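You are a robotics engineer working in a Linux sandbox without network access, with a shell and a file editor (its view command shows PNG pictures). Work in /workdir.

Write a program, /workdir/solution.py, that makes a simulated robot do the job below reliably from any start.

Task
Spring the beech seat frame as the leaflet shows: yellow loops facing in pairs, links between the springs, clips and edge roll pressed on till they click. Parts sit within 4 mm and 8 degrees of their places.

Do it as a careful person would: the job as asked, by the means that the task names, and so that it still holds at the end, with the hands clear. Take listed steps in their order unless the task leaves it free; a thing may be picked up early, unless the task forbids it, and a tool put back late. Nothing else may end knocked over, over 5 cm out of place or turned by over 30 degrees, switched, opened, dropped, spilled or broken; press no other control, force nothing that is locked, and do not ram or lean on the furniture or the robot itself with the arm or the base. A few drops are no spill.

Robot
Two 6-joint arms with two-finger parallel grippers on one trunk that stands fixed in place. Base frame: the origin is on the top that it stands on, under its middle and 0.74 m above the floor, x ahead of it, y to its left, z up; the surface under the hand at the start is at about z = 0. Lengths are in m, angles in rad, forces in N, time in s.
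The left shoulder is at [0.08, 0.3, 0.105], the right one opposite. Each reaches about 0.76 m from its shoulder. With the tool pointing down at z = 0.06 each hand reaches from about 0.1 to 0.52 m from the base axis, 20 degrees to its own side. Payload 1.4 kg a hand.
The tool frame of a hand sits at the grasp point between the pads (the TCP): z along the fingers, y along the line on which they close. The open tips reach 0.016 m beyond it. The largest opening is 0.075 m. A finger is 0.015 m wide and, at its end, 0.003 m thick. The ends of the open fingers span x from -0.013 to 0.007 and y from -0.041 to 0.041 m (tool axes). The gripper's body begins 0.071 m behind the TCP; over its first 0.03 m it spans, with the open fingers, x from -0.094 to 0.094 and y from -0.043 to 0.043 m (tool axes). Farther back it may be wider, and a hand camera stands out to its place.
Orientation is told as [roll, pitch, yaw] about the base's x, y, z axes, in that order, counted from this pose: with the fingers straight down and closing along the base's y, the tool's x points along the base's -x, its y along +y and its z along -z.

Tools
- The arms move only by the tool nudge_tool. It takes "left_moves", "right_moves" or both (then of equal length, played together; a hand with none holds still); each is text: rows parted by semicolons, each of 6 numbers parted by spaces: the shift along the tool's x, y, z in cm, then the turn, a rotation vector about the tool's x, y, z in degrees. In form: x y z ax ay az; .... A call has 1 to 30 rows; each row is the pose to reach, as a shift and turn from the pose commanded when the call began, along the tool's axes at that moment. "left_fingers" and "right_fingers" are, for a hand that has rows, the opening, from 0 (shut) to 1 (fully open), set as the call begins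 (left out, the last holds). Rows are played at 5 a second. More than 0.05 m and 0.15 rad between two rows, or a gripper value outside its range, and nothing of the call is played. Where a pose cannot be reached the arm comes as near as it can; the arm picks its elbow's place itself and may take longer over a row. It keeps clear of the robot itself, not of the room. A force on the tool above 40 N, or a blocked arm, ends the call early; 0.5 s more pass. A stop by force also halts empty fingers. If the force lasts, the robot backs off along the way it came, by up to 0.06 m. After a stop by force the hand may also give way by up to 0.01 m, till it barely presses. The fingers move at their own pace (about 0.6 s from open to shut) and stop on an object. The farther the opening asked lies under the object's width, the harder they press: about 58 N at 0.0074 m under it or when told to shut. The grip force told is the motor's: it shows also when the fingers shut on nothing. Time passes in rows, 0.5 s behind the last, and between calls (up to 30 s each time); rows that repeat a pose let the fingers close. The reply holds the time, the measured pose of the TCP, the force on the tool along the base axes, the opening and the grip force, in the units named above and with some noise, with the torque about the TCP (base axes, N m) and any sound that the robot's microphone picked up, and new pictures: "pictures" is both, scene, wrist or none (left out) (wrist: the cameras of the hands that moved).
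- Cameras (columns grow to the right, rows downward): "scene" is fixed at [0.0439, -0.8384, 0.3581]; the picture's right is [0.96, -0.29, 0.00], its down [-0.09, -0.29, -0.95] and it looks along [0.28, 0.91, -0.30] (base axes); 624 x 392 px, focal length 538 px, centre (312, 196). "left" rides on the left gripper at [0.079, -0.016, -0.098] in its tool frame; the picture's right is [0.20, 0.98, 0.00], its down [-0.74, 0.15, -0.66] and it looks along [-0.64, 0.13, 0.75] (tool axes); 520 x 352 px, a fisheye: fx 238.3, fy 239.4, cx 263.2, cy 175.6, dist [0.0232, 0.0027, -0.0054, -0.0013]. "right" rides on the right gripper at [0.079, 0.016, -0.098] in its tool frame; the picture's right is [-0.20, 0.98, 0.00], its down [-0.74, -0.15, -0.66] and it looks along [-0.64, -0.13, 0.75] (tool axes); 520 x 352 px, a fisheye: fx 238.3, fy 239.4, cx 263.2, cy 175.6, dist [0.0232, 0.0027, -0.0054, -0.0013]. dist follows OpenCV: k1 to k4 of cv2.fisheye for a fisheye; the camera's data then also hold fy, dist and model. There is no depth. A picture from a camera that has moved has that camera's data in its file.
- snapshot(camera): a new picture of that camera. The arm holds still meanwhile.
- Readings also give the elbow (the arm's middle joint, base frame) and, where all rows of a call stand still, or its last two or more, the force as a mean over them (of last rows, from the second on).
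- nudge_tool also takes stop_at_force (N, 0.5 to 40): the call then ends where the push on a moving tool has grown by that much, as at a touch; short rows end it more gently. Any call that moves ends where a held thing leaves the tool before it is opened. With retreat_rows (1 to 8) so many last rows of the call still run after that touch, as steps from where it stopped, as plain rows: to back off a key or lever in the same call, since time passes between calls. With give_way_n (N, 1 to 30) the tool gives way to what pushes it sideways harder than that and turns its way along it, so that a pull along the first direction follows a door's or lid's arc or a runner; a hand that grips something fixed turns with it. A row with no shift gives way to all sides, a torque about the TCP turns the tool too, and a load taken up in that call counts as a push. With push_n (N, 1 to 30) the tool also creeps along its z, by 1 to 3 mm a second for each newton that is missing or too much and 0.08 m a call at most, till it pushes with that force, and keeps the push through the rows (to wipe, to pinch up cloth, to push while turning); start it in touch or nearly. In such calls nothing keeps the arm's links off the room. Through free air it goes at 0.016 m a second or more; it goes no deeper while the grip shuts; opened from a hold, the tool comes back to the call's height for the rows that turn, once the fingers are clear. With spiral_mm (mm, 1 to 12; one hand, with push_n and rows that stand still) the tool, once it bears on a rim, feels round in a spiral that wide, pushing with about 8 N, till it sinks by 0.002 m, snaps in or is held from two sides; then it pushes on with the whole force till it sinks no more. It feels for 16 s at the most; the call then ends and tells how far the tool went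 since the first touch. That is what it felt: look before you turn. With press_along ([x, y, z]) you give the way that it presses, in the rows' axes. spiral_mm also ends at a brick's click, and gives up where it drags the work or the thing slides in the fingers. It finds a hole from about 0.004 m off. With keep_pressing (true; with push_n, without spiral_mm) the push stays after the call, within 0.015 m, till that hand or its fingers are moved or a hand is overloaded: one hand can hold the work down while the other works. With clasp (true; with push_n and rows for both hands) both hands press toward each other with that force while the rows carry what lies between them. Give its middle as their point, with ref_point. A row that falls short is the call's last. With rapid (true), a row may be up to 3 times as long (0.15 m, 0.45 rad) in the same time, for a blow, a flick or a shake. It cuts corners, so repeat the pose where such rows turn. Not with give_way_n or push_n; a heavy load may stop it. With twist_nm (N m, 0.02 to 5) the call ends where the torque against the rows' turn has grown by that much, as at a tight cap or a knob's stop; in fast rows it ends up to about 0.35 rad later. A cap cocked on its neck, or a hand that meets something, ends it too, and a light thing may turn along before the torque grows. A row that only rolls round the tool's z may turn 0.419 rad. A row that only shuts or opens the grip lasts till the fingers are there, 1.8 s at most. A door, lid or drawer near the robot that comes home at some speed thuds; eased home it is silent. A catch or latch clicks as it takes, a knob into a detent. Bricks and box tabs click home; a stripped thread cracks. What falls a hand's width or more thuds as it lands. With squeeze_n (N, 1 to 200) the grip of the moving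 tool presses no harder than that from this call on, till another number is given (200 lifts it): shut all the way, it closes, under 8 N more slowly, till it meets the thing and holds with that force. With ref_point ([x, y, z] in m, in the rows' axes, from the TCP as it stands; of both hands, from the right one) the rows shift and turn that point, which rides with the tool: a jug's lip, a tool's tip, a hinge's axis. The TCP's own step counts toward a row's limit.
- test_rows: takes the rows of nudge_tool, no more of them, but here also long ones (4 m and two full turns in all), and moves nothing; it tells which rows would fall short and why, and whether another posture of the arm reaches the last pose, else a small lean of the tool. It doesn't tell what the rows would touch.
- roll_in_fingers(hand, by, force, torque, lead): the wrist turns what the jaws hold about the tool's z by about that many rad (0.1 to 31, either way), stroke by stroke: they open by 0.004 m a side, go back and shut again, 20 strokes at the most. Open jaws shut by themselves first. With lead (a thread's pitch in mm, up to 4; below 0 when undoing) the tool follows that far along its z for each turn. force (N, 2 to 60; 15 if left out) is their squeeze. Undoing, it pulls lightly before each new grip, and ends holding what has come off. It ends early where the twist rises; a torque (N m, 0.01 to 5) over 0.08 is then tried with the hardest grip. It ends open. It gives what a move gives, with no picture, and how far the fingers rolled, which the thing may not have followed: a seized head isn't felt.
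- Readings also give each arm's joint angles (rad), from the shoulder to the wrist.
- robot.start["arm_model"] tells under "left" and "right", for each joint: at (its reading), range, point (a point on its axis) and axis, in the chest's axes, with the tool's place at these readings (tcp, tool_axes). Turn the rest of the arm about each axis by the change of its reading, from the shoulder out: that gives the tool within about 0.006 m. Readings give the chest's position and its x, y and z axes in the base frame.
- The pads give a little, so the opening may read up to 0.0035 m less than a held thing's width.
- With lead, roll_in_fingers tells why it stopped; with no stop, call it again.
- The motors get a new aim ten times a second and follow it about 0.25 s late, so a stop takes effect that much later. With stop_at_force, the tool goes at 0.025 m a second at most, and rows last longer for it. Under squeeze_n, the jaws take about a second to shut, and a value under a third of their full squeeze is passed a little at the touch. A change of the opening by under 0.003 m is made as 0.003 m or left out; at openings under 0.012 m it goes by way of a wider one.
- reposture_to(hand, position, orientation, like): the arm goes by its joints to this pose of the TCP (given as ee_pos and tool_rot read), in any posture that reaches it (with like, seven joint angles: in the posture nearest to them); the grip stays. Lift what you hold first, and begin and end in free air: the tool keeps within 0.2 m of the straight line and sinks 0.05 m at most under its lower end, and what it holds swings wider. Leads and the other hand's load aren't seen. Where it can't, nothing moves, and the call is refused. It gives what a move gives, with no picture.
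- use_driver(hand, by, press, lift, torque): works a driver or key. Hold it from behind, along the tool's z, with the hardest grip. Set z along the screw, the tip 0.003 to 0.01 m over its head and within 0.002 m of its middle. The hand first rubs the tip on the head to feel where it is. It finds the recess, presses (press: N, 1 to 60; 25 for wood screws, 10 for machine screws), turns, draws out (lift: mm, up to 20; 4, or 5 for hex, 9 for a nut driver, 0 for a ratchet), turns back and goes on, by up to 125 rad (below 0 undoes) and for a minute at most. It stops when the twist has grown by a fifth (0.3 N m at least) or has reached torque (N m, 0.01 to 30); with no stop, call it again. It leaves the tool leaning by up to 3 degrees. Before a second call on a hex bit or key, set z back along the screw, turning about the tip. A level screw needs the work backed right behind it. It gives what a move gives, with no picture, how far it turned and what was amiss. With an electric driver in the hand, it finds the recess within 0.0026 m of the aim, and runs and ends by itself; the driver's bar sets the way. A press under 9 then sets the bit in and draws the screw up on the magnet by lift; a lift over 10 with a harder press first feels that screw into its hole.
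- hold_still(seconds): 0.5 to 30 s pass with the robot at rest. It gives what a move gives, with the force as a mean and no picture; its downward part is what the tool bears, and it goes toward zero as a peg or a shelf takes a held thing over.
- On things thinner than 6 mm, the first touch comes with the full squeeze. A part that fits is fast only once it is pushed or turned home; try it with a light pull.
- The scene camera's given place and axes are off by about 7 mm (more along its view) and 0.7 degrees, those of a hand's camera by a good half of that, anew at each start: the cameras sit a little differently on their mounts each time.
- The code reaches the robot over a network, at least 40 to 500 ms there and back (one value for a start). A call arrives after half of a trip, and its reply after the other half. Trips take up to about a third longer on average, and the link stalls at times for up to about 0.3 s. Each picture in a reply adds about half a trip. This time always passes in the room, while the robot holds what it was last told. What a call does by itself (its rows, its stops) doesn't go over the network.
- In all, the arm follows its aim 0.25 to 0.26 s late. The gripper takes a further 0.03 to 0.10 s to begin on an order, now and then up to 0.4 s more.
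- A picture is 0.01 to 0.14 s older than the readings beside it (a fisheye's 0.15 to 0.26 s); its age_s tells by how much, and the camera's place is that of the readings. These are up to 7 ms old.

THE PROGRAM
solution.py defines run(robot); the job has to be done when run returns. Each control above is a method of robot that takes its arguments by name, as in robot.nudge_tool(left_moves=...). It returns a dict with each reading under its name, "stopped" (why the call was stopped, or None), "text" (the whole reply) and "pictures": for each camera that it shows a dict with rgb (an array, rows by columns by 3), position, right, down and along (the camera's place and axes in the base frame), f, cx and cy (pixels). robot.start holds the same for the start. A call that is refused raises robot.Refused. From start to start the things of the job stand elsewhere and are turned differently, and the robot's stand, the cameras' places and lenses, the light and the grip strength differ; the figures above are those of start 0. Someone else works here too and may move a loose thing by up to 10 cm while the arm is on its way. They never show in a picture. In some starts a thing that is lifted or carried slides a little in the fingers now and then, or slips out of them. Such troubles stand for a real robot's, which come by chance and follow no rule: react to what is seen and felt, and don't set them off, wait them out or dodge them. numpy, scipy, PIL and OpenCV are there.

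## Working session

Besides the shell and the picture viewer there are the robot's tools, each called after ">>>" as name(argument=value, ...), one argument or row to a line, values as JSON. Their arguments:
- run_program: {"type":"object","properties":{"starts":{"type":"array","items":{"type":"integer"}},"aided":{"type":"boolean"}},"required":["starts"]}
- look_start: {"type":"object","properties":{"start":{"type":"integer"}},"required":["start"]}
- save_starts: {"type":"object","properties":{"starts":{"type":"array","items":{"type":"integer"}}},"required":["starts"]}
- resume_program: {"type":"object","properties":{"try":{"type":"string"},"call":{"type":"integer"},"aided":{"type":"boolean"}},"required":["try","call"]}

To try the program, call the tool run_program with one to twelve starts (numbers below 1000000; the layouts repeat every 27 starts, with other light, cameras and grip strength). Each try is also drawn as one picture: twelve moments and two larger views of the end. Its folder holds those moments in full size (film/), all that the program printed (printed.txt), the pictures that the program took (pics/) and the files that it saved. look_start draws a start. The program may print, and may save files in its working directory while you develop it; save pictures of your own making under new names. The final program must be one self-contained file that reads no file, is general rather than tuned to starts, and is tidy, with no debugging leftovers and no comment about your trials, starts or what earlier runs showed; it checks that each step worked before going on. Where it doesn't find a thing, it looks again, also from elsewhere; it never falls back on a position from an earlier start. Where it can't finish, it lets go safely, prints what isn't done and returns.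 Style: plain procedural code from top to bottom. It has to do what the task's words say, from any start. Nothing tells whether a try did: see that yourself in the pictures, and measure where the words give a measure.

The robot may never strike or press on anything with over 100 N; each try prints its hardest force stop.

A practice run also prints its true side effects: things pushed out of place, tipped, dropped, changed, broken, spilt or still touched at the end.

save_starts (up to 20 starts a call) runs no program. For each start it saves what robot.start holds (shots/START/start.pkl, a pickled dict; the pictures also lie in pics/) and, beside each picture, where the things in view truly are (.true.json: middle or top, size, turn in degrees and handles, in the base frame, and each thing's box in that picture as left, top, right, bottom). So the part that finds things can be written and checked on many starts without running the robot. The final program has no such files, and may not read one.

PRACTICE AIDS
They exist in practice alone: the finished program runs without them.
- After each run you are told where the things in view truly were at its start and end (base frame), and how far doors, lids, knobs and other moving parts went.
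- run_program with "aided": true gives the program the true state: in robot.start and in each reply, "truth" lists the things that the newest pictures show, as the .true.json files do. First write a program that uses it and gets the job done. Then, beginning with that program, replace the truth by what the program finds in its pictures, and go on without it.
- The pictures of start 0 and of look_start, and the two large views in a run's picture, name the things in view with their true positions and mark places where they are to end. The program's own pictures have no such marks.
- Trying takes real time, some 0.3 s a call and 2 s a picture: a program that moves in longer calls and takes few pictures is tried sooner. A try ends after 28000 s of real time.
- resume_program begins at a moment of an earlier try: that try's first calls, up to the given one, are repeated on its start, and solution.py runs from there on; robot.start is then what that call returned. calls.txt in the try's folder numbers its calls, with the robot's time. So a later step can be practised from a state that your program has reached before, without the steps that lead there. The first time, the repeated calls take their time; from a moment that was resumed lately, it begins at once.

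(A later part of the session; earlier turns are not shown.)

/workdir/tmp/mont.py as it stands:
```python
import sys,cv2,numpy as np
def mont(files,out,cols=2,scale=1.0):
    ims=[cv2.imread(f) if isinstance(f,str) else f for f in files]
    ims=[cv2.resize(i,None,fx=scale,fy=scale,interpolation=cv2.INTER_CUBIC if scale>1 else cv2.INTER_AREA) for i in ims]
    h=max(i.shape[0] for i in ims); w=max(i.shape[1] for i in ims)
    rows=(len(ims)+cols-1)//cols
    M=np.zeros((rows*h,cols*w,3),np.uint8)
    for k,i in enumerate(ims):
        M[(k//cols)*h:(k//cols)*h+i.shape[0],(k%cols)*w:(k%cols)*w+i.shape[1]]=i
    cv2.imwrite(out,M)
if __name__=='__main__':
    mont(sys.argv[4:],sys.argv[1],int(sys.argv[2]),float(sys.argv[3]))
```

```bash
cd /workdir; cat src/a_geom.py src/b_shapes.py
```

```text
import cv2
import numpy as np
from scipy.spatial.transform import Rotation

# ---------------------------------------------------------------- poses

SIDES = ('left', 'right')
UP = np.array([0.0, 0.0, 1.0])


def shift(x=0.0, y=0.0, z=0.0):
    pose = np.eye(4)
    pose[:3, 3] = x, y, z
    return pose


def turn(axis, angle):
    """Rotation about axis 0, 1 or 2."""
    pose = np.eye(4)
    i, j = (axis + 1) % 3, (axis + 2) % 3
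    pose[i, i] = pose[j, j] = np.cos(angle)
    pose[j, i] = np.sin(angle)
    pose[i, j] = -pose[j, i]
    return pose


def flat(x, y, yaw, z=0.0):
    return shift(x, y, z) @ turn(2, yaw)


def inv(pose):
    out = np.eye(4)
    out[:3, :3] = pose[:3, :3].T
    out[:3, 3] = -pose[:3, :3].T @ pose[:3, 3]
    return out


def from_vector(v):
    """Pose from a shift and a rotation vector."""
    pose = shift(*v[:3])
    pose[:3, :3] = cv2.Rodrigues(np.array(v[3:], float))[0]
    return pose


def to_vector(pose):
    return np.r_[pose[:3, 3], Rotation.from_matrix(pose[:3, :3]).as_rotvec()]


def apply(pose, points):
    return points @ pose[:3, :3].T + pose[:3, 3]


def yaw_of(pose):
    return np.arctan2(pose[1, 0], pose[0, 0])


def wrap(angle, period=2 * np.pi):
    return (angle + period / 2) % period - period / 2


def length(v):
    return np.linalg.norm(v, axis=-1)


def unit(v):
    return v / np.maximum(length(v), 1e-12)[..., None]


# ---------------------------------------------------------------- arm kinematics

MIRROR = {'left': -1, 'right': 1}
BASE = {'left': np.array([0.06, 0.3, 0.105]), 'right': np.array([0.06, -0.3, 0.105])}
JOINT_LOW = np.array([-2.583, -1.536, 0.035, -1.536, 0.035, -2.059])
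JOINT_HIGH = np.array([3.019, 2.059, 3.054, 1.536, 3.107, 2.059])
UPPER_ARM, FOREARM, ELBOW_BEND = 0.264, np.hypot(0.245, 0.06), np.arctan2(0.06, 0.245)
WRIST_TO_TCP = np.array([0.044, 0.0, 0.166])
TOOL_DOWN = np.diag([-1.0, 1.0, -1.0, 1.0])


def chain(side, q):
    """Point and axis of each joint, and the pose of the TCP."""
    m = MIRROR[side]
    steps = ((BASE[side], 2, m, q[0]), ((0.02, 0, 0), 1, 1, q[1]), ((0, 0, UPPER_ARM), 1, 1, q[2]),
             ((-0.06, 0, 0.245), 1, 1, q[3]), ((0, 0, 0.074), 0, m, q[4] - np.pi / 2), ((0, 0, 0), 2, m, q[5]))
    pose, points, axes = np.eye(4), [], []
    for offset, axis, sign, angle in steps:
        pose = pose @ shift(*offset) @ turn(axis, sign * angle)
        points.append(pose[:3, 3])
        axes.append(sign * pose[:3, axis])
    return np.array(points), np.array(axes), pose @ shift(*WRIST_TO_TCP)


def forward(side, q):
    return chain(side, q)[2]


def jacobian(side, q):
    points, axes, tcp = chain(side, q)
    return np.c_[np.cross(axes, tcp[:3, 3] - points), axes].T


def inverse(side, tcp):
    """Joint angles for a TCP pose, or None where the arm is too short."""
    m = MIRROR[side]
    wrist = apply(tcp, -WRIST_TO_TCP) - BASE[side]
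    heading = np.arctan2(wrist[1], wrist[0])
    rest = turn(2, -heading) @ tcp
    pitch = np.arctan2(rest[0, 2], rest[2, 2]) % (2 * np.pi)
    out = np.hypot(wrist[0], wrist[1]) - 0.02 - 0.074 * np.sin(pitch)
    up = wrist[2] - 0.074 * np.cos(pitch)
    bend = (out ** 2 + up ** 2 - UPPER_ARM ** 2 - FOREARM ** 2) / (2 * UPPER_ARM * FOREARM)
    if abs(bend) > 1:
        return None
    bend = np.arccos(bend)
    shoulder = np.arctan2(out, up) - np.arctan2(FOREARM * np.sin(bend), UPPER_ARM + FOREARM * np.cos(bend))
    elbow = bend + ELBOW_BEND
    return np.array([m * heading, shoulder, elbow, pitch - shoulder - elbow,
                     np.pi / 2 + m * np.arcsin(np.clip(-rest[1, 2], -1, 1)), m * np.arctan2(rest[1, 0], rest[1, 1])])


def margin(q):
    """How far a posture is from the joint stops and from the stretched elbow (rad)."""
    if q is None:
        return -1.0
    return min(np.min(q - JOINT_LOW), np.min(JOINT_HIGH - q), q[2] - ELBOW_BEND - 0.2)



# ---------------------------------------------------------------- shapes (m)

WIRE = 0.002
FRAME_TOP, POCKET_FLOOR, BOARD_TOP = 0.032, 0.0275, 0.020
POCKETS = (-0.093, -0.031, 0.031, 0.093)
SPRING_END, PEG_X, PEG_Y = 0.11025, 0.110, -0.146


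def box(x0, x1, y0, y1, z0, z1):
    return np.array([(x, y, z) for x in (x0, x1) for y in (y0, y1) for z in (z0, z1)])


def ring(x, y, z, radius):
    angles = np.arange(20) * np.pi / 10
    return np.c_[x + radius * np.cos(angles), y + radius * np.sin(angles), np.full(20, z)]


def rounded_box(x, y, z0, z1, radius):
    ball = np.concatenate([ring(0, 0, radius * np.sin(a), radius * np.cos(a))[::2] for a in np.linspace(-1.5, 1.5, 7)])
    core = box(radius - x, x - radius, radius - y, y - radius, z0 + radius, z1 - radius)
    return (core[:, None] + ball).reshape(-1, 3)


def frame_shape():
    """Origin on the table in the middle of the opening, x along the pocket rails, the pegs at -y."""
    pieces = [box(s * 0.132, s * 0.160, -0.160, 0.140, 0, FRAME_TOP) for s in (-1, 1)]
    lands = np.r_[-0.16, np.add.outer(POCKETS, (-0.0235, 0.0235)).ravel(), 0.16].reshape(-1, 2)
    holes = []
    for s, outer in ((-1, 0.160), (1, 0.140)):
        pieces += [box(-0.16, 0.16, s * 0.09, s * outer, 0, POCKET_FLOOR),
                   box(-0.16, 0.16, s * 0.1138, s * outer, 0, FRAME_TOP)]
        pieces += [box(x0, x1, s * 0.09, s * 0.115, 0.02, FRAME_TOP) for x0, x1 in lands]
        holes += [ring(x, s * (SPRING_END + y), z, 0.0032)
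                  for x in POCKETS for y, z in ((-0.01, POCKET_FLOOR), (0.01, FRAME_TOP))]
    pieces += [np.r_[ring(x, PEG_Y, FRAME_TOP, 0.004), ring(x, PEG_Y, 0.043, 0.004)] for x in (-PEG_X, PEG_X)]
    return dict(colour='wood', pieces=pieces, holes=holes)


def spring_shape():
    """Origin under its middle, y along it, the yellow loop at +x."""
    pitch, radius, arm = 0.0245, 0.01225, 0.0074
    angles = np.linspace(-np.pi / 2, np.pi / 2, 14)
    line = [(-0.018, -SPRING_END)]
    for loop in range(-4, 5):
        side = 1 - 2 * (loop % 2)
        line += [(side * (arm + radius * np.cos(a)), loop * pitch + radius * np.sin(a)) for a in angles]
    line = np.array(line + [(-0.018, SPRING_END)])
    arc = np.r_[0, np.cumsum(length(np.diff(line, axis=0)))]
    x, y = (np.interp(np.linspace(0, arc[-1], 200), arc, column) for column in line.T)
    z = np.interp(np.abs(y), (0.03675, 0.06125, 0.08575), (0.0187, 0.0116, WIRE))
    return dict(colour='wire', line=np.c_[x, y, z])


def clip_shape():
    """Origin in the middle of its underside, x along it."""
    pins = [np.r_[ring(x, 0, 0.001, 0.0027), ring(x, 0, -0.011, 0.0027), ring(x, 0, -0.014, 0.0012)] for x in (-0.01, 0.01)]
    return dict(colour='white', pieces=[rounded_box(0.016, 0.008, 0, 0.012, 0.0015)] + pins)


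def link_shape():
    """Origin under its middle, x along it."""
    feet = [np.r_[ring(x, 0, 0.012, 0.009), ring(x, 0, 0.005, 0.009), ring(x, 0, 0, 0.005)] for x in (-0.023, 0.023)]
    return dict(colour='red', pieces=[rounded_box(0.032, 0.009, 0.011, 0.019, 0.0015)] + feet)


def roll_shape():
    """Origin in the middle of its underside, x along it."""
    profile = [(y, 0) for y in (-0.013, 0.013)] + [(0.013 * np.cos(a), 0.012 + 0.013 * np.sin(a)) for a in np.linspace(0, np.pi, 13)]
    return dict(colour='blue', pieces=[np.array([(x, y, z) for x in (-0.155, 0.155) for y, z in profile])])


FINGER = 1e-3 * np.array([(15.8, 6.3, 0.2, 2.8, -3.6, 0.1), (4.6, 6.3, 0.2, 4.7, -14.2, 0.1), (-9.5, 6.3, 0.8, 7.2, -26.8, 0.7),
                          (-53.2, 6.3, 3.6, 25.2, -58.7, 2.8), (-64.0, 6.3, 4.5, 25.5, -63.0, 4.5)])
GRIPPER_BODY = dict(pieces=[box(-0.07, 0.007, -0.075, 0.075, -0.095, -0.0635)])


def finger_shape(width, sections=FINGER):
    """Both fingers in the tool's axes, from their three-cornered sections."""
    slices = [[np.array([(x, side * (width / 2 + y), z) for x, y in ((front, inner), (front, outer), (back, heel))])
               for z, front, inner, outer, back, heel in sections] for side in (-1, 1)]
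    return dict(colour='dark', pieces=[np.r_[a, b] for finger in slices for a, b in zip(finger, finger[1:])])


FRAME, SPRING, CLIP, LINK, ROLL = frame_shape(), spring_shape(), clip_shape(), link_shape(), roll_shape()
```

```bash
cd /workdir; cat src/c_sight.py; cat dev/env.py dev/rec.py dev/runs.py
```

```text
# ---------------------------------------------------------------- pictures

def ramp(value, low, high):
    return np.clip((value - low) / (high - low), 0, 1)


def colour_classes(rgb):
    """How much each pixel is of each material, judged against the green of the table."""
    logs = np.log(cv2.GaussianBlur(rgb, (0, 0), 0.7) + 4)
    hue = np.dstack([logs[..., 0] - logs[..., 1], logs[..., 2] - logs[..., 1], logs[..., 1]])
    green = np.array([-0.19, -0.17, 4.7])
    for spread in (0.13, 0.08, 0.06):
        alike = (length(hue[..., :2] - green[:2]) < spread) & (hue[..., 2] > 3.6)
        if alike.sum() > 500:
            green = np.median(hue[alike], axis=0)
    red, blue, light = np.moveaxis(hue - green, -1, 0).astype(np.float32)
    lit = ramp(light, -1.5, -1.1)
    warm = ramp(red - blue, 0.15, 0.4)
    table = ramp(np.hypot(red, blue), 0.2, 0.08) * lit
    yellow = ramp(blue + 1.2 * red, 0.2, 0.0) * ramp(red, 0.05, 0.2) * ramp(light, -0.3, 0.0)
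    scarlet = ramp(red + 0.5 * blue, 0.45, 0.75)
    sky = ramp(blue - red, 0.03, 0.18) * ramp(blue, 0.08, 0.2) * lit
    dark = ramp(light, -0.05, -0.5)
    return dict(table=table, yellow=yellow, red=scarlet, blue=sky, dark=dark,
                wood=warm * (1 - scarlet) * (1 - yellow) * lit,
                white=(1 - warm) * (1 - table) * (1 - sky) * ramp(light, -0.6, -0.2),
                wire=np.maximum(yellow, dark * (1 - scarlet)),
                hole=ramp(light, 0.2, -0.5))


def camera_pose(picture):
    pose = shift(*picture['position'])
    u, _, vt = np.linalg.svd(np.array([picture['right'], picture['down'], picture['along']]).T)
    pose[:3, :3] = u @ vt
    return pose


def make_view(picture, camera):
    rgb = picture['rgb'].astype(np.float32)
    return dict(camera=camera, rgb=rgb, colours=colour_classes(rgb), dist=np.array(picture['dist']),
                focal=np.array([picture['f'], picture['fy']]), centre=np.array([picture['cx'], picture['cy']]))


def project(view, points):
    local = (points - view['camera'][:3, 3]) @ view['camera'][:3, :3]
    radius = np.maximum(np.hypot(local[..., 0], local[..., 1]), 1e-9)
    angle = np.arctan2(radius, local[..., 2])
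    square = np.minimum(angle, 1.25) ** 2
    bent = angle * (1 + square * np.polyval(view['dist'][::-1], square))
    return local[..., :2] * (bent / radius)[..., None] * view['focal'] + view['centre']


def sample(image, pixels):
    pixels = pixels.astype(np.float32)
    return cv2.remap(image, pixels[..., 0], pixels[..., 1], cv2.INTER_LINEAR)


# ---------------------------------------------------------------- outlines

def rim(view, corners, spacing=2.5):
    """Points along the silhouette of a convex piece, and their tangents."""
    rays = unit(corners - view['camera'][:3, 3])
    ahead = unit(rays.mean(0))
    across = unit(np.cross(view['camera'][:3, 1], ahead))
    plane = np.c_[rays @ across, rays @ np.cross(ahead, across)] / np.maximum(rays @ ahead, 0.01)[:, None]
    order = cv2.convexHull(plane.astype(np.float32), returnPoints=False)[:, 0]
    order = np.r_[order, order[0]]
    arc = np.r_[0, np.cumsum(length(np.diff(rays[order], axis=0)))]
    count = max(8, int(arc[-1] * view['focal'][0] / spacing))
    stops = (np.arange(count) + 0.5) * arc[-1] / count
    leg = np.searchsorted(arc, stops) - 1
    tangents = corners[order[leg + 1]] - corners[order[leg]]
    share = (stops - arc[leg]) / (arc[leg + 1] - arc[leg])
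    return corners[order[leg]] + tangents * share[:, None], unit(tangents)


def wire_rims(view, line):
    """Both silhouette edges of a bent wire."""
    tangents = unit(np.gradient(line, axis=0))
    aside = WIRE * unit(np.cross(tangents, line - view['camera'][:3, 3]))
    return np.r_[line + aside, line - aside], np.r_[tangents, -tangents]


def paint(mask, view, shape, pose):
    """Mark the pixels that a shape covers."""
    for corners in shape.get('pieces', ()):
        loop = project(view, rim(view, apply(pose, corners), 2.0)[0])
        cv2.fillPoly(mask, [np.round(loop * 16).astype(np.int32)], 1, shift=4)
    if 'line' in shape:
        line = apply(pose, shape['line'])
        thick = int(2 * WIRE * view['focal'][0] / length(line - view['camera'][:3, 3]).min() + 1)
        cv2.polylines(mask, [np.round(project(view, line) * 16).astype(np.int32)], False, 1, min(thick, 30), shift=4)
    return mask


def blank(view):
    return np.zeros(view['rgb'].shape[:2], np.uint8)


def blind_spot(view, tool, width):
    """Pixels outside the lens's circle or taken up by the hand."""
    rows, columns = np.indices(view['rgb'].shape[:2])
    mask = (np.hypot(columns - view['centre'][0], rows - view['centre'][1]) > 1.07 * view['focal'][0]).astype(np.uint8)
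    return paint(paint(mask, view, GRIPPER_BODY, tool), view, finger_shape(width), tool)


def clear_pixels(view, covers=()):
    """Where neither the lens's rim, the hand, nor one of the given things is in the way."""
    mask = view['blind'].copy()
    for shape, pose in covers:
        paint(mask, view, shape, pose)
    return 1 - cv2.dilate(mask, np.ones((5, 5), np.uint8))


def edge_model(view, shape, pose, clear, with_holes):
    """Visible edge points of a shape: place, pixel, outward normal and material."""
    groups = []
    if 'line' in shape:
        groups.append((wire_rims(view, apply(pose, shape['line'])), 'wire'))
    groups += [(rim(view, apply(pose, corners)), shape['colour']) for corners in shape.get('pieces', ())]
    if with_holes:
        groups += [(rim(view, apply(pose, ring), 1.5), 'hole') for ring in shape.get('holes', ())]
    points = np.concatenate([edge[0] for edge, _ in groups])
    tangents = np.concatenate([edge[1] for edge, _ in groups])
    colours = np.concatenate([[colour] * len(edge[0]) for edge, colour in groups])
    pixels = project(view, points)
    along = unit(project(view, points + 1e-5 * tangents) - pixels)
    normals = np.c_[along[:, 1], -along[:, 0]]
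    keep = sample(clear.astype(np.float32), pixels[None])[0] > 0.9
    if len(shape.get('pieces', ())) > 1:
        own = paint(blank(view), view, shape, pose).astype(np.float32)
        keep &= (sample(own, (pixels + 1.7 * normals)[None])[0] < 0.3) | (colours == 'hole')
    return points[keep], pixels[keep], normals[keep], colours[keep]


def find_edges(view, pixels, normals, colours, reach, clear):
    """Offset along each normal to where the material ends, and how plain that edge is."""
    steps = np.arange(-reach - 2, reach + 2.1, 0.5)
    probes = pixels[:, None] + normals[:, None] * steps[:, None]
    profile = sample(view['rgb'], probes)
    material = np.zeros(probes.shape[:2], np.float32)
    for colour in set(colours):
        material[colours == colour] = sample(view['colours'][colour], probes[colours == colour])
    slope = length(profile[:, 5:-3] - profile[:, 3:-5])
    drop = np.clip(material[:, :-8] - material[:, 8:], 0, 1) * sample(clear.astype(np.float32), probes)[:, 4:-4]
    steps = steps[4:-4]
    peaks = (slope[:, 1:-1] >= slope[:, :-2]) & (slope[:, 1:-1] >= slope[:, 2:])
    plain = (np.minimum(slope / 15, 1) * drop)[:, 1:-1] * peaks
    best = np.argmax(plain * np.sqrt(slope[:, 1:-1]) / (1 + (steps[1:-1] / reach) ** 2), axis=1)
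    rows = np.arange(len(best))
    before, at, after = (slope[rows, best + k] for k in range(3))
    offset = steps[best + 1] + 0.25 * np.clip((after - before) / np.maximum(2 * at - before - after, 1e-3), -1, 1)
    return offset, ramp(plain[rows, best], 0.12, 0.4)


def fit(views, shape, guess, spread, covers=(), reaches=(9, 6, 4, 3, 2, 2), about=None):
    """Refine a pose on the shape's edges.

    spread holds the guess's uncertainty (three shifts, three turns) in the axes of the pose 'about'.
    Returns the pose, the share of the expected edges that were seen, and their number.
    """
    about = guess if about is None else about
    local, spread = inv(about) @ guess, np.array(spread)
    clears = [clear_pixels(view, covers) for view in views]
    nudges = [from_vector(1e-5 * row) for row in np.eye(6)]
    change, share, seen = np.zeros(6), 0.0, 0
    for reach in reaches:
        base = about @ from_vector(change)
        slopes, offsets, weights = [], [], []
        for view, clear in zip(views, clears):
            points, pixels, normals, colours = edge_model(view, shape, base @ local, clear, reach <= 4)
            if len(points) < 3:
                continue
            offset, weight = find_edges(view, pixels, normals, colours, reach, clear)
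            moved = np.array([project(view, apply(base @ nudge @ inv(base), points)) for nudge in nudges])
            slopes.append(np.einsum('knd,nd->nk', moved - pixels, normals) / 1e-5 * spread)
            offsets.append(offset)
            weights.append(weight)
        if not slopes:
            return guess, 0.0, 0
        slopes, offsets, weights = (np.concatenate(x) for x in (slopes, offsets, weights))
        step = np.zeros(6)
        for scale in np.geomspace(reach / 1.5, reach / 5, 4):
            weight = weights / (1 + ((offsets - slopes @ step) / scale) ** 2) / max(1.0, reach / 3) ** 2
            step = np.linalg.solve(slopes.T * weight @ slopes + np.eye(6), slopes.T * weight @ offsets - change / spread)
        change = to_vector(from_vector(change) @ from_vector(step * spread))
        seen = np.sum((np.abs(offsets - slopes @ step) < 1.0) & (weights > 0.3))
        share = seen / len(offsets)
    return about @ from_vector(change) @ local, share, seen
import sys,glob,pickle,os,time
sys.path.insert(0,'/workdir/dev'); sys.path.insert(0,'/workdir/tmp')
for _f in sorted(glob.glob('/workdir/src/*.py')): exec(compile(open(_f).read(),_f,'exec'))
from mont import mont
import runs
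np.set_printoptions(precision=2,suppress=True,linewidth=200)
def read_pose(r,side):
    pose=shift(*r[side+'_ee_pos']); pose[:3,:3]=Rotation.from_euler('xyz',r[side+'_tool_rot']).as_matrix(); return pose@TOOL_DOWN
def old(run):
    out={}
    for n,c,r,l in pickle.load(open(f'/workdir/runs/{run}/log.pkl','rb')):
        if c!='both': out[n]=dict(r['pictures'][c],side=c,reading=l,truth=r.get('truth'))
    return out
def draw(view,items,crop=(0,0,520,352),s=2,edges=True,gamma=1):
    im=(view['rgb'][crop[1]:crop[3],crop[0]:crop[2],::-1]/255)**gamma*255
    im=cv2.resize(im.astype(np.uint8),None,fx=s,fy=s,interpolation=cv2.INTER_CUBIC)
    for it in items:
        shape,pose=it[:2]; clear=clear_pixels(view,it[2] if len(it)>2 else ())
        P,px,n,c=edge_model(view,shape,pose,clear,True)
        if len(P)<3: continue
        o,w=find_edges(view,px,n,c,2,clear)
        for p,oo,ww in zip(px,o,w):
            u,v=np.round((p-crop[:2]+.5)*s-.5).astype(int)
            col=(0,255,0) if ww>0.3 and abs(oo)<0.5 else (0,255,255) if ww>0.3 and abs(oo)<1 else (255,0,255) if ww>0.3 else (0,0,255)
            if 0<=u<im.shape[1]-1 and 0<=v<im.shape[0]-1: im[v:v+1+(s>1.4),u:u+1+(s>1.4)]=col
    return im
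def mount_of(p,width=0.075):
    M=inv(read_pose(p['reading'],p['side']))@camera_pose(p); v=make_view(p,M); v['blind']=blank(v); v['blind'][245:]=1
    X,sh,k=fit([v],finger_shape(width),np.eye(4),[.004]*3+[.004]*3,reaches=(16,12,9,6,4,3,2,2),about=M); return inv(X)@M
def start_pic(st,h): return dict(st['pictures'][h],side=h,reading=st)
def tview(p,M,T=None):
    T=read_pose(p['reading'],p['side']) if T is None else T
    v=make_view(p,T@M); v['tool']=T; v['blind']=blind_spot(v,T,p['reading'][p['side']+'_grip_width']); return v
def shapefit(make,x,items,sig,reaches=(4,3,2,2,2,2),spread=[.004]*3+[.05]*3):
    """items: [view,pose,covers]; x in mm"""
    from scipy.spatial import cKDTree
    x=np.array(x,float); n=len(x)
    def res(v,X,x,E):
        P,px,nn,c=edge_model(v,make(x*1e-3),X,np.ones((352,520),np.uint8),True); i=cKDTree(px).query(E)[1]; return ((E-px[i])*nn[i]).sum(1)
    for reach in reaches:
        N=n+6*len(items); H=np.eye(N)*1e-9; g=np.zeros(N); R=[]
        for k,(v,X,cov) in enumerate(items):
            cl=clear_pixels(v,cov); P,px,nn,c=edge_model(v,make(x*1e-3),X,cl,True); o,w=find_edges(v,px,nn,c,reach,cl); E=(px+nn*o[:,None])[w>0.4]
            sl=slice(n+6*k,n+6*k+6); H[sl,sl]+=np.diag(1/np.array(spread)**2)
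            if len(E)<10: continue
            r=res(v,X,x,E); J=np.zeros((len(r),N)); R.append(r)
            for j in range(n): d=np.eye(n)[j]*0.3; J[:,j]=(res(v,X,x+d,E)-res(v,X,x-d,E))/0.6
            for j in range(6): d=np.eye(6)[j]*(3e-4 if j<3 else 5e-3); J[:,n+6*k+j]=(res(v,X@from_vector(d),x,E)-res(v,X@from_vector(-d),x,E))/2/d[j]
            w=1/(1+(r/(reach/4))**2); H+=J.T*w@J; g-=J.T*w@r
        H[:n,:n]+=np.diag(1/np.array(sig,float)**2); d=np.linalg.solve(H,g); x=x+d[:n]
        for k,it in enumerate(items): it[1]=it[1]@from_vector(d[n+6*k:n+6*k+6])
    print('fit',x,'+-',np.sqrt(np.diag(np.linalg.inv(H))[:n]),'res',np.median(np.abs(np.concatenate(R)))); return x
def recentre(v,X,mid,colour,rad=45):
    c=project(v,apply(X,np.array(mid))); yy,xx=np.indices((352,520))
    for _ in range(4):
        m=(v['colours'][colour]>0.6)&(np.hypot(xx-c[0],yy-c[1])<rad)&(v['blind']==0); c=np.array([xx[m].mean(),yy[m].mean()])
    import cam
    d=v['camera'][:3,:3]@cam.ray_c(dict(f=v['focal'][0],fy=v['focal'][1],cx=v['centre'][0],cy=v['centre'][1],dist=v['dist']),c)
    p=apply(X,np.array(mid)); e=v['camera'][:3,3]; return shift(*(e+d*length(p-e)-p))@X


# ---- dev recorder (never part of the final program)
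import pickle as _pk, builtins as _bi, traceback as _tb
_LOG = open('log.txt', 'w')
def log(*a):
    with np.printoptions(precision=4, suppress=True, linewidth=200):
        _bi.print('[%d]' % len(_CALLS), *a, file=_LOG, flush=True)
_CALLS = []
def _strip(r):
    r = dict(r)
    r['pictures'] = {c: {k: v for k, v in p.items() if k != 'rgb'} for c, p in r.get('pictures', {}).items()}
    return r
class _Rec:
    def __init__(s, robot):
        s._r = robot; s.start = robot.start; s.Refused = robot.Refused
    def __getattr__(s, name):
        def call(**kw):
            try:
                r = getattr(s._r, name)(**kw)
            except s._r.Refused as e:
                _CALLS.append((name, kw, {'refused': str(e)})); log('REFUSED', name, e); raise
            _CALLS.append((name, kw, _strip(r)))
            return r
        return call
_inner_run = run
def run(robot):
    rec = _Rec(robot)
    try:
        _inner_run(rec)
    except Exception:
        log(_tb.format_exc()); _bi.print('CRASH', _tb.format_exc()[-600:])
    finally:
        _pk.dump((_strip(robot.start), _CALLS, globals().get('DUMP')), open('calls.pkl', 'wb'))
import glob,pickle,re,os,cv2,numpy as np
def folder(run):
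    g=sorted(glob.glob('/workdir/runs/%s*'%run)); return g[0]
def load(run):
    """start reply, calls [(name,kw,reply)], dump; each picture dict gets 'file'"""
    d=folder(run); s,C,D=pickle.load(open(d+'/calls.pkl','rb'))
    files={c:[f for f in sorted(glob.glob(d+'/pics/*_%s.png'%c),key=lambda f:int(os.path.basename(f).split('_')[0]))] for c in('left','right','scene')}
    need={c:sum(c in r.get('pictures',{}) for n,k,r in C) for c in files}
    for c,p in s['pictures'].items(): p['file']=files[c][0] if files[c] else None
    k={c:len(files[c])-need[c] for c in files}
    for n,kw,r in C:
        for c,p in r.get('pictures',{}).items(): p['file']=files[c][k[c]]; k[c]+=1
    return s,C,D
def pic(p): return dict(p,rgb=cv2.imread(p['file'])[...,::-1].copy())
def named(run):
    s,C,D=load(run); out={}
    for l in open(folder(run)+'/log.txt'):
        m=re.match(r'\[(\d+)\] SNAP (\S+) (\S+)',l)
        if m:
            i=int(m[1])-1; last=next(C[j][2] for j in range(i,-1,-1) if 'left_ee_pos' in C[j][2])
            out[m[2]]=dict(C[i][2]['pictures'][m[3]],side=m[3],reading=last,truth=C[i][2].get('truth'))
    return out
```

```bash
cd /workdir; cat tmp/mot0.py; cat tmp/e1.py; cat tmp/dry.py; cat tmp/v.py tmp/mont.py tmp/s1.py tmp/lay.py; cat dev/cam.py
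```

```text
ARMS = {side: {} for side in SIDES}
LINK = {}
DUMP = []
BAND0 = np.array([5, 13, 11, 13, 8, 8]) * 1e-3

def note(reply):
    LINK['reply'] = reply
    for side, arm in ARMS.items():
        pose = shift(*reply[side + '_ee_pos'])
        pose[:3, :3] = Rotation.from_euler('xyz', reply[side + '_tool_rot']).as_matrix()
        arm['pose'] = pose @ TOOL_DOWN
        arm['q'] = inverse(side, arm['pose'])
        arm['width'] = reply[side + '_grip_width']
        arm['force'] = np.array(reply.get(side + '_mean force', reply[side + '_force']))
    return reply

def sync(side, q):
    T = forward(side, q)
    note(LINK['robot'].reposture_to(hand=side, position=list(T[:3, 3]), orientation=list(Rotation.from_matrix((T @ TOOL_DOWN)[:3, :3]).as_euler('xyz'))))
    ARMS[side]['command'] = np.array(q)

def play(side, postures, fingers=None, **options):
    arm = ARMS[side]
    if fingers is not None: options[side + '_fingers'] = fingers
    postures = list(postures)
    while postures:
        part, postures = postures[:30], postures[30:]
        start = inv(forward(side, arm['command']))
        rows = [to_vector(start @ forward(side, q)) * np.repeat([100, 180 / np.pi], 3) for q in part]
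        r = note(LINK['robot'].nudge_tool(**{side + '_moves': '; '.join(' '.join('%.4f' % x for x in row) for row in rows)}, **options))
        arm['command'] = part[-1]
        DUMP.append((len(_CALLS), side, part[-1], arm['q']))
        extra = [l for l in r['text'].split('\n') if not l.startswith(('time', 'left', 'right', 'chest'))]
        if extra: log('TEXT', extra)
        if r['stopped'] or 'out of reach' in r['text']:
            log('STOP', r['stopped']); arm['command'] = arm['q'] + arm['sag']; return r
    return r

def between(side, q0, q1, step=0.045):
    P = [forward(side, q0 + (q1 - q0) * t) for t in np.linspace(0, 1, 11)]
    d = [to_vector(inv(a) @ b) for a, b in zip(P, P[1:])]
    n = max(1, int(np.ceil(10 * max(max(length(v[:3]) / step, length(v[3:]) / step / 3) for v in d))))
    return [q0 + (q1 - q0) * k / n for k in range(1, n + 1)]

def follow(side, path, hold=1, learn=True, tiny=0.0006, **options):
    """path: wanted true postures"""
    arm = ARMS[side]; q0 = last = arm['q']; way = arm['way'].copy(); rows = []; command = arm['command']
    anchor = q0.copy()
    for k, q in enumerate(path):
        moving = np.abs(q - anchor) > tiny
        new = np.where(moving, np.sign(q - anchor), way)
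        if k == 0 and np.any(new != way): rows.append(np.where(moving, q0 + arm['sag'] + new * arm['band'], command))
        way = new; anchor = np.where(moving, q, anchor)
        command = np.where(moving, q + arm['sag'] + way * arm['band'], command); rows.append(command)
    out = []; c = arm['command']
    for q in rows: out += between(side, c, q, 0.048); c = q
    r = play(side, out + [c] * hold, **options)
    if learn and not r['stopped']:
        moved = np.abs(anchor - q0) > tiny
        miss = np.where(moved, command - arm['q'] - arm['sag'] - way * arm['band'], 0)
        flipped = (way != arm['way']) & (np.abs(anchor - q0) < 0.15)
        arm['sag'] = arm['sag'] + miss * np.where(flipped, 0.5, 1.0)
        arm['band'] = np.clip(arm['band'] + np.where(flipped, 0.5 * miss * way, 0), 0.002, 0.04)
    arm['way'] = way
    return r

def glide(side, pose, **kw):
    q = inverse(side, pose); assert margin(q) > 0, q
    return follow(side, between(side, ARMS[side]['q'], q, 0.04), **kw)

def line(side, pose, step=0.02, **kw):
    a = ARMS[side]['pose']; v = to_vector(inv(a) @ pose)
    n = max(1, int(np.ceil(max(length(v[:3]) / step, length(v[3:]) / step / 5))))
    path = [inverse(side, a @ from_vector(v * k / n)) for k in range(1, n + 1)]
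    assert all(margin(q) > 0 for q in path), path
    return follow(side, path, **kw)

def settle(side, pose, tol=0.0004, n=5):
    for k in range(n):
        e = to_vector(inv(pose) @ ARMS[side]['pose'])
        log('  settle', k, e * 1e3)
        if length(e[:3]) < tol and length(e[3:]) < 0.004: break
        line(side, pose)

def tool(p, yaw, lean=0):
    return shift(*p) @ turn(2, yaw) @ turn(1, -lean) @ TOOL_DOWN

def snap(side, name):
    r = LINK['robot'].snapshot(camera=side); log('SNAP', name, side); LINK['truth'] = r.get('truth'); return r

def grip(side, width, **kw):
    return play(side, [ARMS[side]['command']] * 5, fingers=width / 0.075, **kw)

def begin(robot):
    LINK['robot'] = robot; note(robot.start)
    for side, arm in ARMS.items():
        arm.update(band=BAND0.copy(), sag=np.zeros(6), way=np.ones(6))
        sync(side, inverse(side, tool((0.3, -0.33 * MIRROR[side], 0.15), 0)))

def near(name, p, truth=None):
    L = [t for t in (truth or LINK['truth']) if t['name'] == name]
    return min(L, key=lambda t: length(np.array(t['centre'])[:2] - p[:2])) if L else None

def show(h, name):
    o = 'left' if h == 'right' else 'right'; m = MIRROR[h]
    snap(h, name + '_own')
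    glide(h, tool((0.3, -0.2 * m, 0.16), 0))
    A = shift(0.36, -0.03 * m, 0.25) @ turn(2, m * 1.1) @ turn(1, -np.pi / 2) @ TOOL_DOWN
    glide(h, A)
    B = shift(0.38, 0.08 * m, 0.29) @ turn(2, -m * 1.1) @ turn(1, -np.pi / 2) @ TOOL_DOWN
    if 'roll' in name: B = shift(0.0, 0.05*m, 0) @ B
    glide(o, tool((0.3, 0.25 * m, 0.16), 0)); glide(o, B, hold=2); snap(o, name + '_a')
    glide(h, A @ turn(2, 1.5), hold=2); snap(o, name + '_b'); snap(h, name + '_own2')
    glide(h, A @ turn(2, 0.7), hold=2); snap(o, name + '_c')
    glide(h, shift(0.36, -0.03 * m, 0.23) @ turn(2, m * 0.6) @ turn(1, -1.1) @ TOOL_DOWN, hold=2); snap(o, name + '_d')
    glide(h, shift(0.36, -0.03 * m, 0.23) @ turn(2, m * 0.6) @ turn(1, -1.1) @ TOOL_DOWN @ turn(2, 1.5), hold=2); snap(o, name + '_e')
    glide(o, tool((0.3, 0.25 * m, 0.16), 0)); glide(o, tool((0.3, 0.36 * m, 0.16), 0))
    glide(h, tool((0.3, -0.2 * m, 0.16), 0))

def pick(h, c, yaw, z, width, name):
    rad = np.arctan2(*(c - BASE[h])[1::-1]); yaw = rad + wrap(yaw - rad, np.pi)
    P = tool((c[0], c[1], z), yaw)
    glide(h, shift(0, 0, 0.08) @ P, fingers=width / 0.075); line(h, shift(0, 0, 0.025) @ P); settle(h, shift(0, 0, 0.025) @ P); snap(h, name + '_above')
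    line(h, P, step=0.008); settle(h, P); snap(h, name + '_at')
    grip(h, 0); log('width', ARMS[h]['width']); snap(h, name + '_shut')
    line(h, shift(0, 0, 0.03) @ P, step=0.008, learn=False); snap(h, name + '_lift'); line(h, shift(0, 0, 0.08) @ P)
    return P

def run(robot):
    begin(robot); T = robot.start['truth']; h = 'right'
    t = [t for t in T if t['name'] == 'spring link'][0]
    P = pick(h, np.array(t['centre']), np.radians(t['yaw']), 0.024, 0.045, 'link'); show(h, 'link')
    glide(h, shift(0, 0, 0.08) @ P); line(h, shift(0, 0, 0.02) @ P); line(h, P, step=0.005); grip(h, 0.04); line(h, shift(0, 0, 0.08) @ P)
    P = pick(h, np.array([0.39, -0.09, 0]), 0, 0.022, 0.06, 'roll') if False else None
    glide(h, tool((0.39, -0.09, 0.09), 0), hold=2); r = snap(h, 'roll_look'); log(r['truth'])
    t = near('edge roll', np.array([0.39, -0.09]))
    if t:
        P = pick(h, np.array(t['centre']), np.radians(t['yaw']), 0.021, 0.055, 'roll'); show(h, 'roll')
        glide(h, shift(0, 0, 0.08) @ P); line(h, shift(0, 0, 0.02) @ P); line(h, P, step=0.005); grip(h, 0.05); line(h, shift(0, 0, 0.08) @ P)
    t = near('spring clip', np.array([0.297, -0.25]), T)
    P = pick(h, np.array(t['centre']), np.radians(t['yaw'] + 90), 0.039, 0.034, 'clip'); show(h, 'clip')
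# kinematic fake robot: perfect tracking, truth from shots
import json,runpy,os,sys,pickle,numpy as np
from scipy.spatial.transform import Rotation as Ro
os.makedirs('/tmp/dry',exist_ok=True); os.chdir('/tmp/dry'); g=runpy.run_path('/workdir/solution.py')
class R:
    Refused=KeyError
    def __init__(s,n):
        T={}
        for c in('scene','left','right'):
            for t in json.load(open(f'/workdir/shots/{n}/pics/000_{c}.true.json'))['things']: T[tuple(t['centre'])]=t
        s.T=list(T.values()); F=s.T[0]['centre']; s.T.append(dict(name='edge roll',centre=[0.39,F[1]-0.22,0.013],yaw=0))
        s.start=pickle.load(open(f'/workdir/shots/{n}/start.pkl','rb')); s.start['truth']=s.T
        s.P={h:s.pose(s.start[h+'_ee_pos'],s.start[h+'_tool_rot']) for h in('left','right')}
    def pose(s,p,r):
        P=g['shift'](*p); P[:3,:3]=Ro.from_euler('xyz',r).as_matrix(); return P@g['TOOL_DOWN']
    def reply(s):
        r=dict(s.start,stopped=None,text='time')
        for h,P in s.P.items(): r[h+'_ee_pos']=P[:3,3]; r[h+'_tool_rot']=Ro.from_matrix((P@g['TOOL_DOWN'])[:3,:3]).as_euler('xyz')
        return r
    def reposture_to(s,hand,position,orientation): s.P[hand]=s.pose(position,orientation); return s.reply()
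    def nudge_tool(s,**k):
        for h in s.P:
            if h+'_moves' in k:
                rows=np.array([r.split() for r in k[h+'_moves'].split(';')],float)/np.repeat([100,180/np.pi],3); assert len(rows)<=30
                P=[np.eye(4)]+[g['from_vector'](v) for v in rows]
                for a,b in zip(P,P[1:]):
                    v=g['to_vector'](g['inv'](a)@b); assert np.linalg.norm(v[:3])<=0.05 and np.linalg.norm(v[3:])<=0.15,v
                s.P[h]=s.P[h]@P[-1]
        return s.reply()
    def __getattr__(s,n): return lambda **k: s.reply()
g['run'].__globals__['settle']=lambda *a,**k:None
g['run'](R(int(sys.argv[1]))); print(len(g['run'].__globals__['_CALLS']))
# usage: v.py RUN cols scale crop(x0,y0,x1,y1 or -) names/call numbers...
import sys,cv2; sys.path.insert(0,'tmp'); sys.path.insert(0,'dev')
from mont import mont
import runs
N=runs.named(sys.argv[1]); C=runs.load(sys.argv[1])[1]
ims=[]
c=[0,0,520,352] if sys.argv[4]=='-' else list(map(int,sys.argv[4].split(',')))
for n in sys.argv[5:]:
    f=N[n]['file'] if n in N else list(C[int(n)-1][2]['pictures'].values())[0]['file']
    im=cv2.imread(f)[c[1]:c[3],c[0]:c[2]].copy(); s=float(sys.argv[3]); im=cv2.resize(im,None,fx=s,fy=s,interpolation=cv2.INTER_CUBIC); cv2.putText(im,n,(5,15),0,0.5,(0,255,255),1); ims.append(im)
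mont(ims,'tmp/m.png',int(sys.argv[2]),1)
import sys,cv2,numpy as np
def mont(files,out,cols=2,scale=1.0):
    ims=[cv2.imread(f) if isinstance(f,str) else f for f in files]
    ims=[cv2.resize(i,None,fx=scale,fy=scale,interpolation=cv2.INTER_CUBIC if scale>1 else cv2.INTER_AREA) for i in ims]
    h=max(i.shape[0] for i in ims); w=max(i.shape[1] for i in ims)
    rows=(len(ims)+cols-1)//cols
    M=np.zeros((rows*h,cols*w,3),np.uint8)
    for k,i in enumerate(ims):
        M[(k//cols)*h:(k//cols)*h+i.shape[0],(k%cols)*w:(k%cols)*w+i.shape[1]]=i
    cv2.imwrite(out,M)
if __name__=='__main__':
    mont(sys.argv[4:],sys.argv[1],int(sys.argv[2]),float(sys.argv[3]))
exec(open('/workdir/dev/env.py').read())
N={k:runs.pic(p) for k,p in runs.named('013').items()}; st=runs.load('013')[0]
M={h:mount_of(runs.pic(start_pic(st,h))) for h in SIDES}
def mk(x):
    px,r,rt,hc,hb,rr=x
    feet=[np.r_[ring(s*px,0,hb+0.001,r),ring(s*px,0,hc,r),ring(s*px,0,0,rt)] for s in(-1,1)]
    return dict(colour='red',pieces=[rounded_box(0.032,0.009,hb,0.019,rr)]+feet)
x=np.array([22,8,5,3.5,9,1.2]); items=[]
def add(n,X,cov=()):
    v=tview(N[n],M[N[n]['side']]); X=recentre(v,X,(0,0,0.012),'red',30)
    X,sh,k=fit([v],mk(x*1e-3),X,[.01]*3+[.1]*3,reaches=(12,9,6,4,3,3,2),covers=cov); print(n,round(sh,2),k)
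    if sh>0.55: items.append([v,X,cov])
    return X
for n in('link_above','link_at','roll_look','clip_above'):
    for t in N[n]['truth']:
        if 'link' in t['name']:
            X=flat(*t['centre'][:2],np.radians(t['yaw'])); v=tview(N[n],M['right']); u=project(v,X[:3,3])
            if 30<u[0]<490 and 20<u[1]<200 and not v['blind'][int(u[1]),int(u[0])]: add(n,X)
H=inv(read_pose(N['link_at']['reading'],'right'))@items[0][1]
for n in('link_a','link_b','link_c','link_d','link_e'): add(n,read_pose(N[n]['reading'],'right')@inv(TOOL_DOWN)@shift(0,0,-0.024))
x=shapefit(mk,x,items,[2,2,2,2,2,0.5])
ims=[]
for v,X,c in items[-12:]:
    u=project(v,apply(X,np.array([0,0,.01]))).astype(int).clip(50,[470,300]); ims.append(draw(v,[(mk(x*1e-3),X)],(u[0]-50,u[1]-50,u[0]+50,u[1]+50),3))
mont(ims,'tmp/m.png',6,1)
import json,pickle,sys,numpy as np
for s in range(int(sys.argv[1]),int(sys.argv[2])):
    seen={}
    for c in ['scene','left','right']:
        d=json.load(open(f'shots/{s}/pics/000_{c}.true.json'))
        for e in d['things']:
            seen[(e['name'],tuple(e['centre']))]=e
    st=pickle.load(open(f'shots/{s}/start.pkl','rb'))
    print('==',s,'cam',st['pictures']['scene']['position'],st['pictures']['scene']['f'], st['pictures']['left']['f'],st['left_ee_pos'],st['right_ee_pos'], st['arm_model']['left']['point'][1])
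    by={}
    for (n,c),e in seen.items(): by.setdefault(n,[]).append(e)
    for n,l in by.items():
        print('  ',n,l[0]['size'],' '.join(f"({e['centre'][0]:.3f},{e['centre'][1]:.3f},{e['centre'][2]:.3f}|{e['yaw']:.0f})" for e in (l if n!='spring clip' else [l[0],l[-1]])),len(l))
import numpy as np, cv2, json, pickle
def camR(p): 
    M=np.array([p['right'],p['down'],p['along']],float).T
    u,_,vt=np.linalg.svd(M); return u@vt
def proj_c(p,X):
    X=np.asarray(X,float)
    if 'dist' not in p: return np.stack([p['f']*X[...,0]/X[...,2]+p['cx'],p['f']*X[...,1]/X[...,2]+p['cy']],-1)
    r=np.hypot(X[...,0],X[...,1]); th=np.arctan2(r,X[...,2]); k=p['dist']; t2=th*th
    td=th*(1+t2*(k[0]+t2*(k[1]+t2*(k[2]+t2*k[3])))); s=td/np.maximum(r,1e-9)
    return np.stack([p['f']*X[...,0]*s+p['cx'],p['fy']*X[...,1]*s+p['cy']],-1)
def proj(p,X): return proj_c(p,(np.asarray(X)-np.array(p['position']))@camR(p))
def ray_c(p,uv):
    uv=np.asarray(uv,float); x=(uv[...,0]-p['cx'])/p['f']; y=(uv[...,1]-p['cy'])/p.get('fy',p['f'])
    if 'dist' not in p:
        d=np.stack([x,y,np.ones_like(x)],-1); return d/np.linalg.norm(d,axis=-1,keepdims=True)
    td=np.hypot(x,y); th=td.copy(); k=p['dist']
    for _ in range(8):
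        t2=th*th; th=td/(1+t2*(k[0]+t2*(k[1]+t2*(k[2]+t2*k[3]))))
    s=np.sin(th)/np.maximum(td,1e-9); return np.stack([x*s,y*s,np.cos(th)],-1)
def ray(p,uv): return ray_c(p,uv)@camR(p).T
def tri(obs):
    A=np.zeros((3,3)); b=np.zeros(3)
    for p,uv in obs:
        d=ray(p,uv); M=np.eye(3)-np.outer(d,d); A+=M; b+=M@np.array(p['position'])
    return np.linalg.solve(A,b)
def ortho(p,o,ex,ey,w,h,res,interp=cv2.INTER_CUBIC):
    u,v=np.meshgrid(np.arange(int(w/res))*res,np.arange(int(h/res))*res)
    X=np.array(o)+u[...,None]*np.array(ex)+v[...,None]*np.array(ey)
    uv=proj(p,X).astype(np.float32)
    return cv2.remap(np.ascontiguousarray(p['rgb']),uv[...,0],uv[...,1],interp)
def loadpic(f):
    p=json.load(open(f[:-4]+'.json')); p['rgb']=cv2.imread(f)[...,::-1].copy(); return p
```

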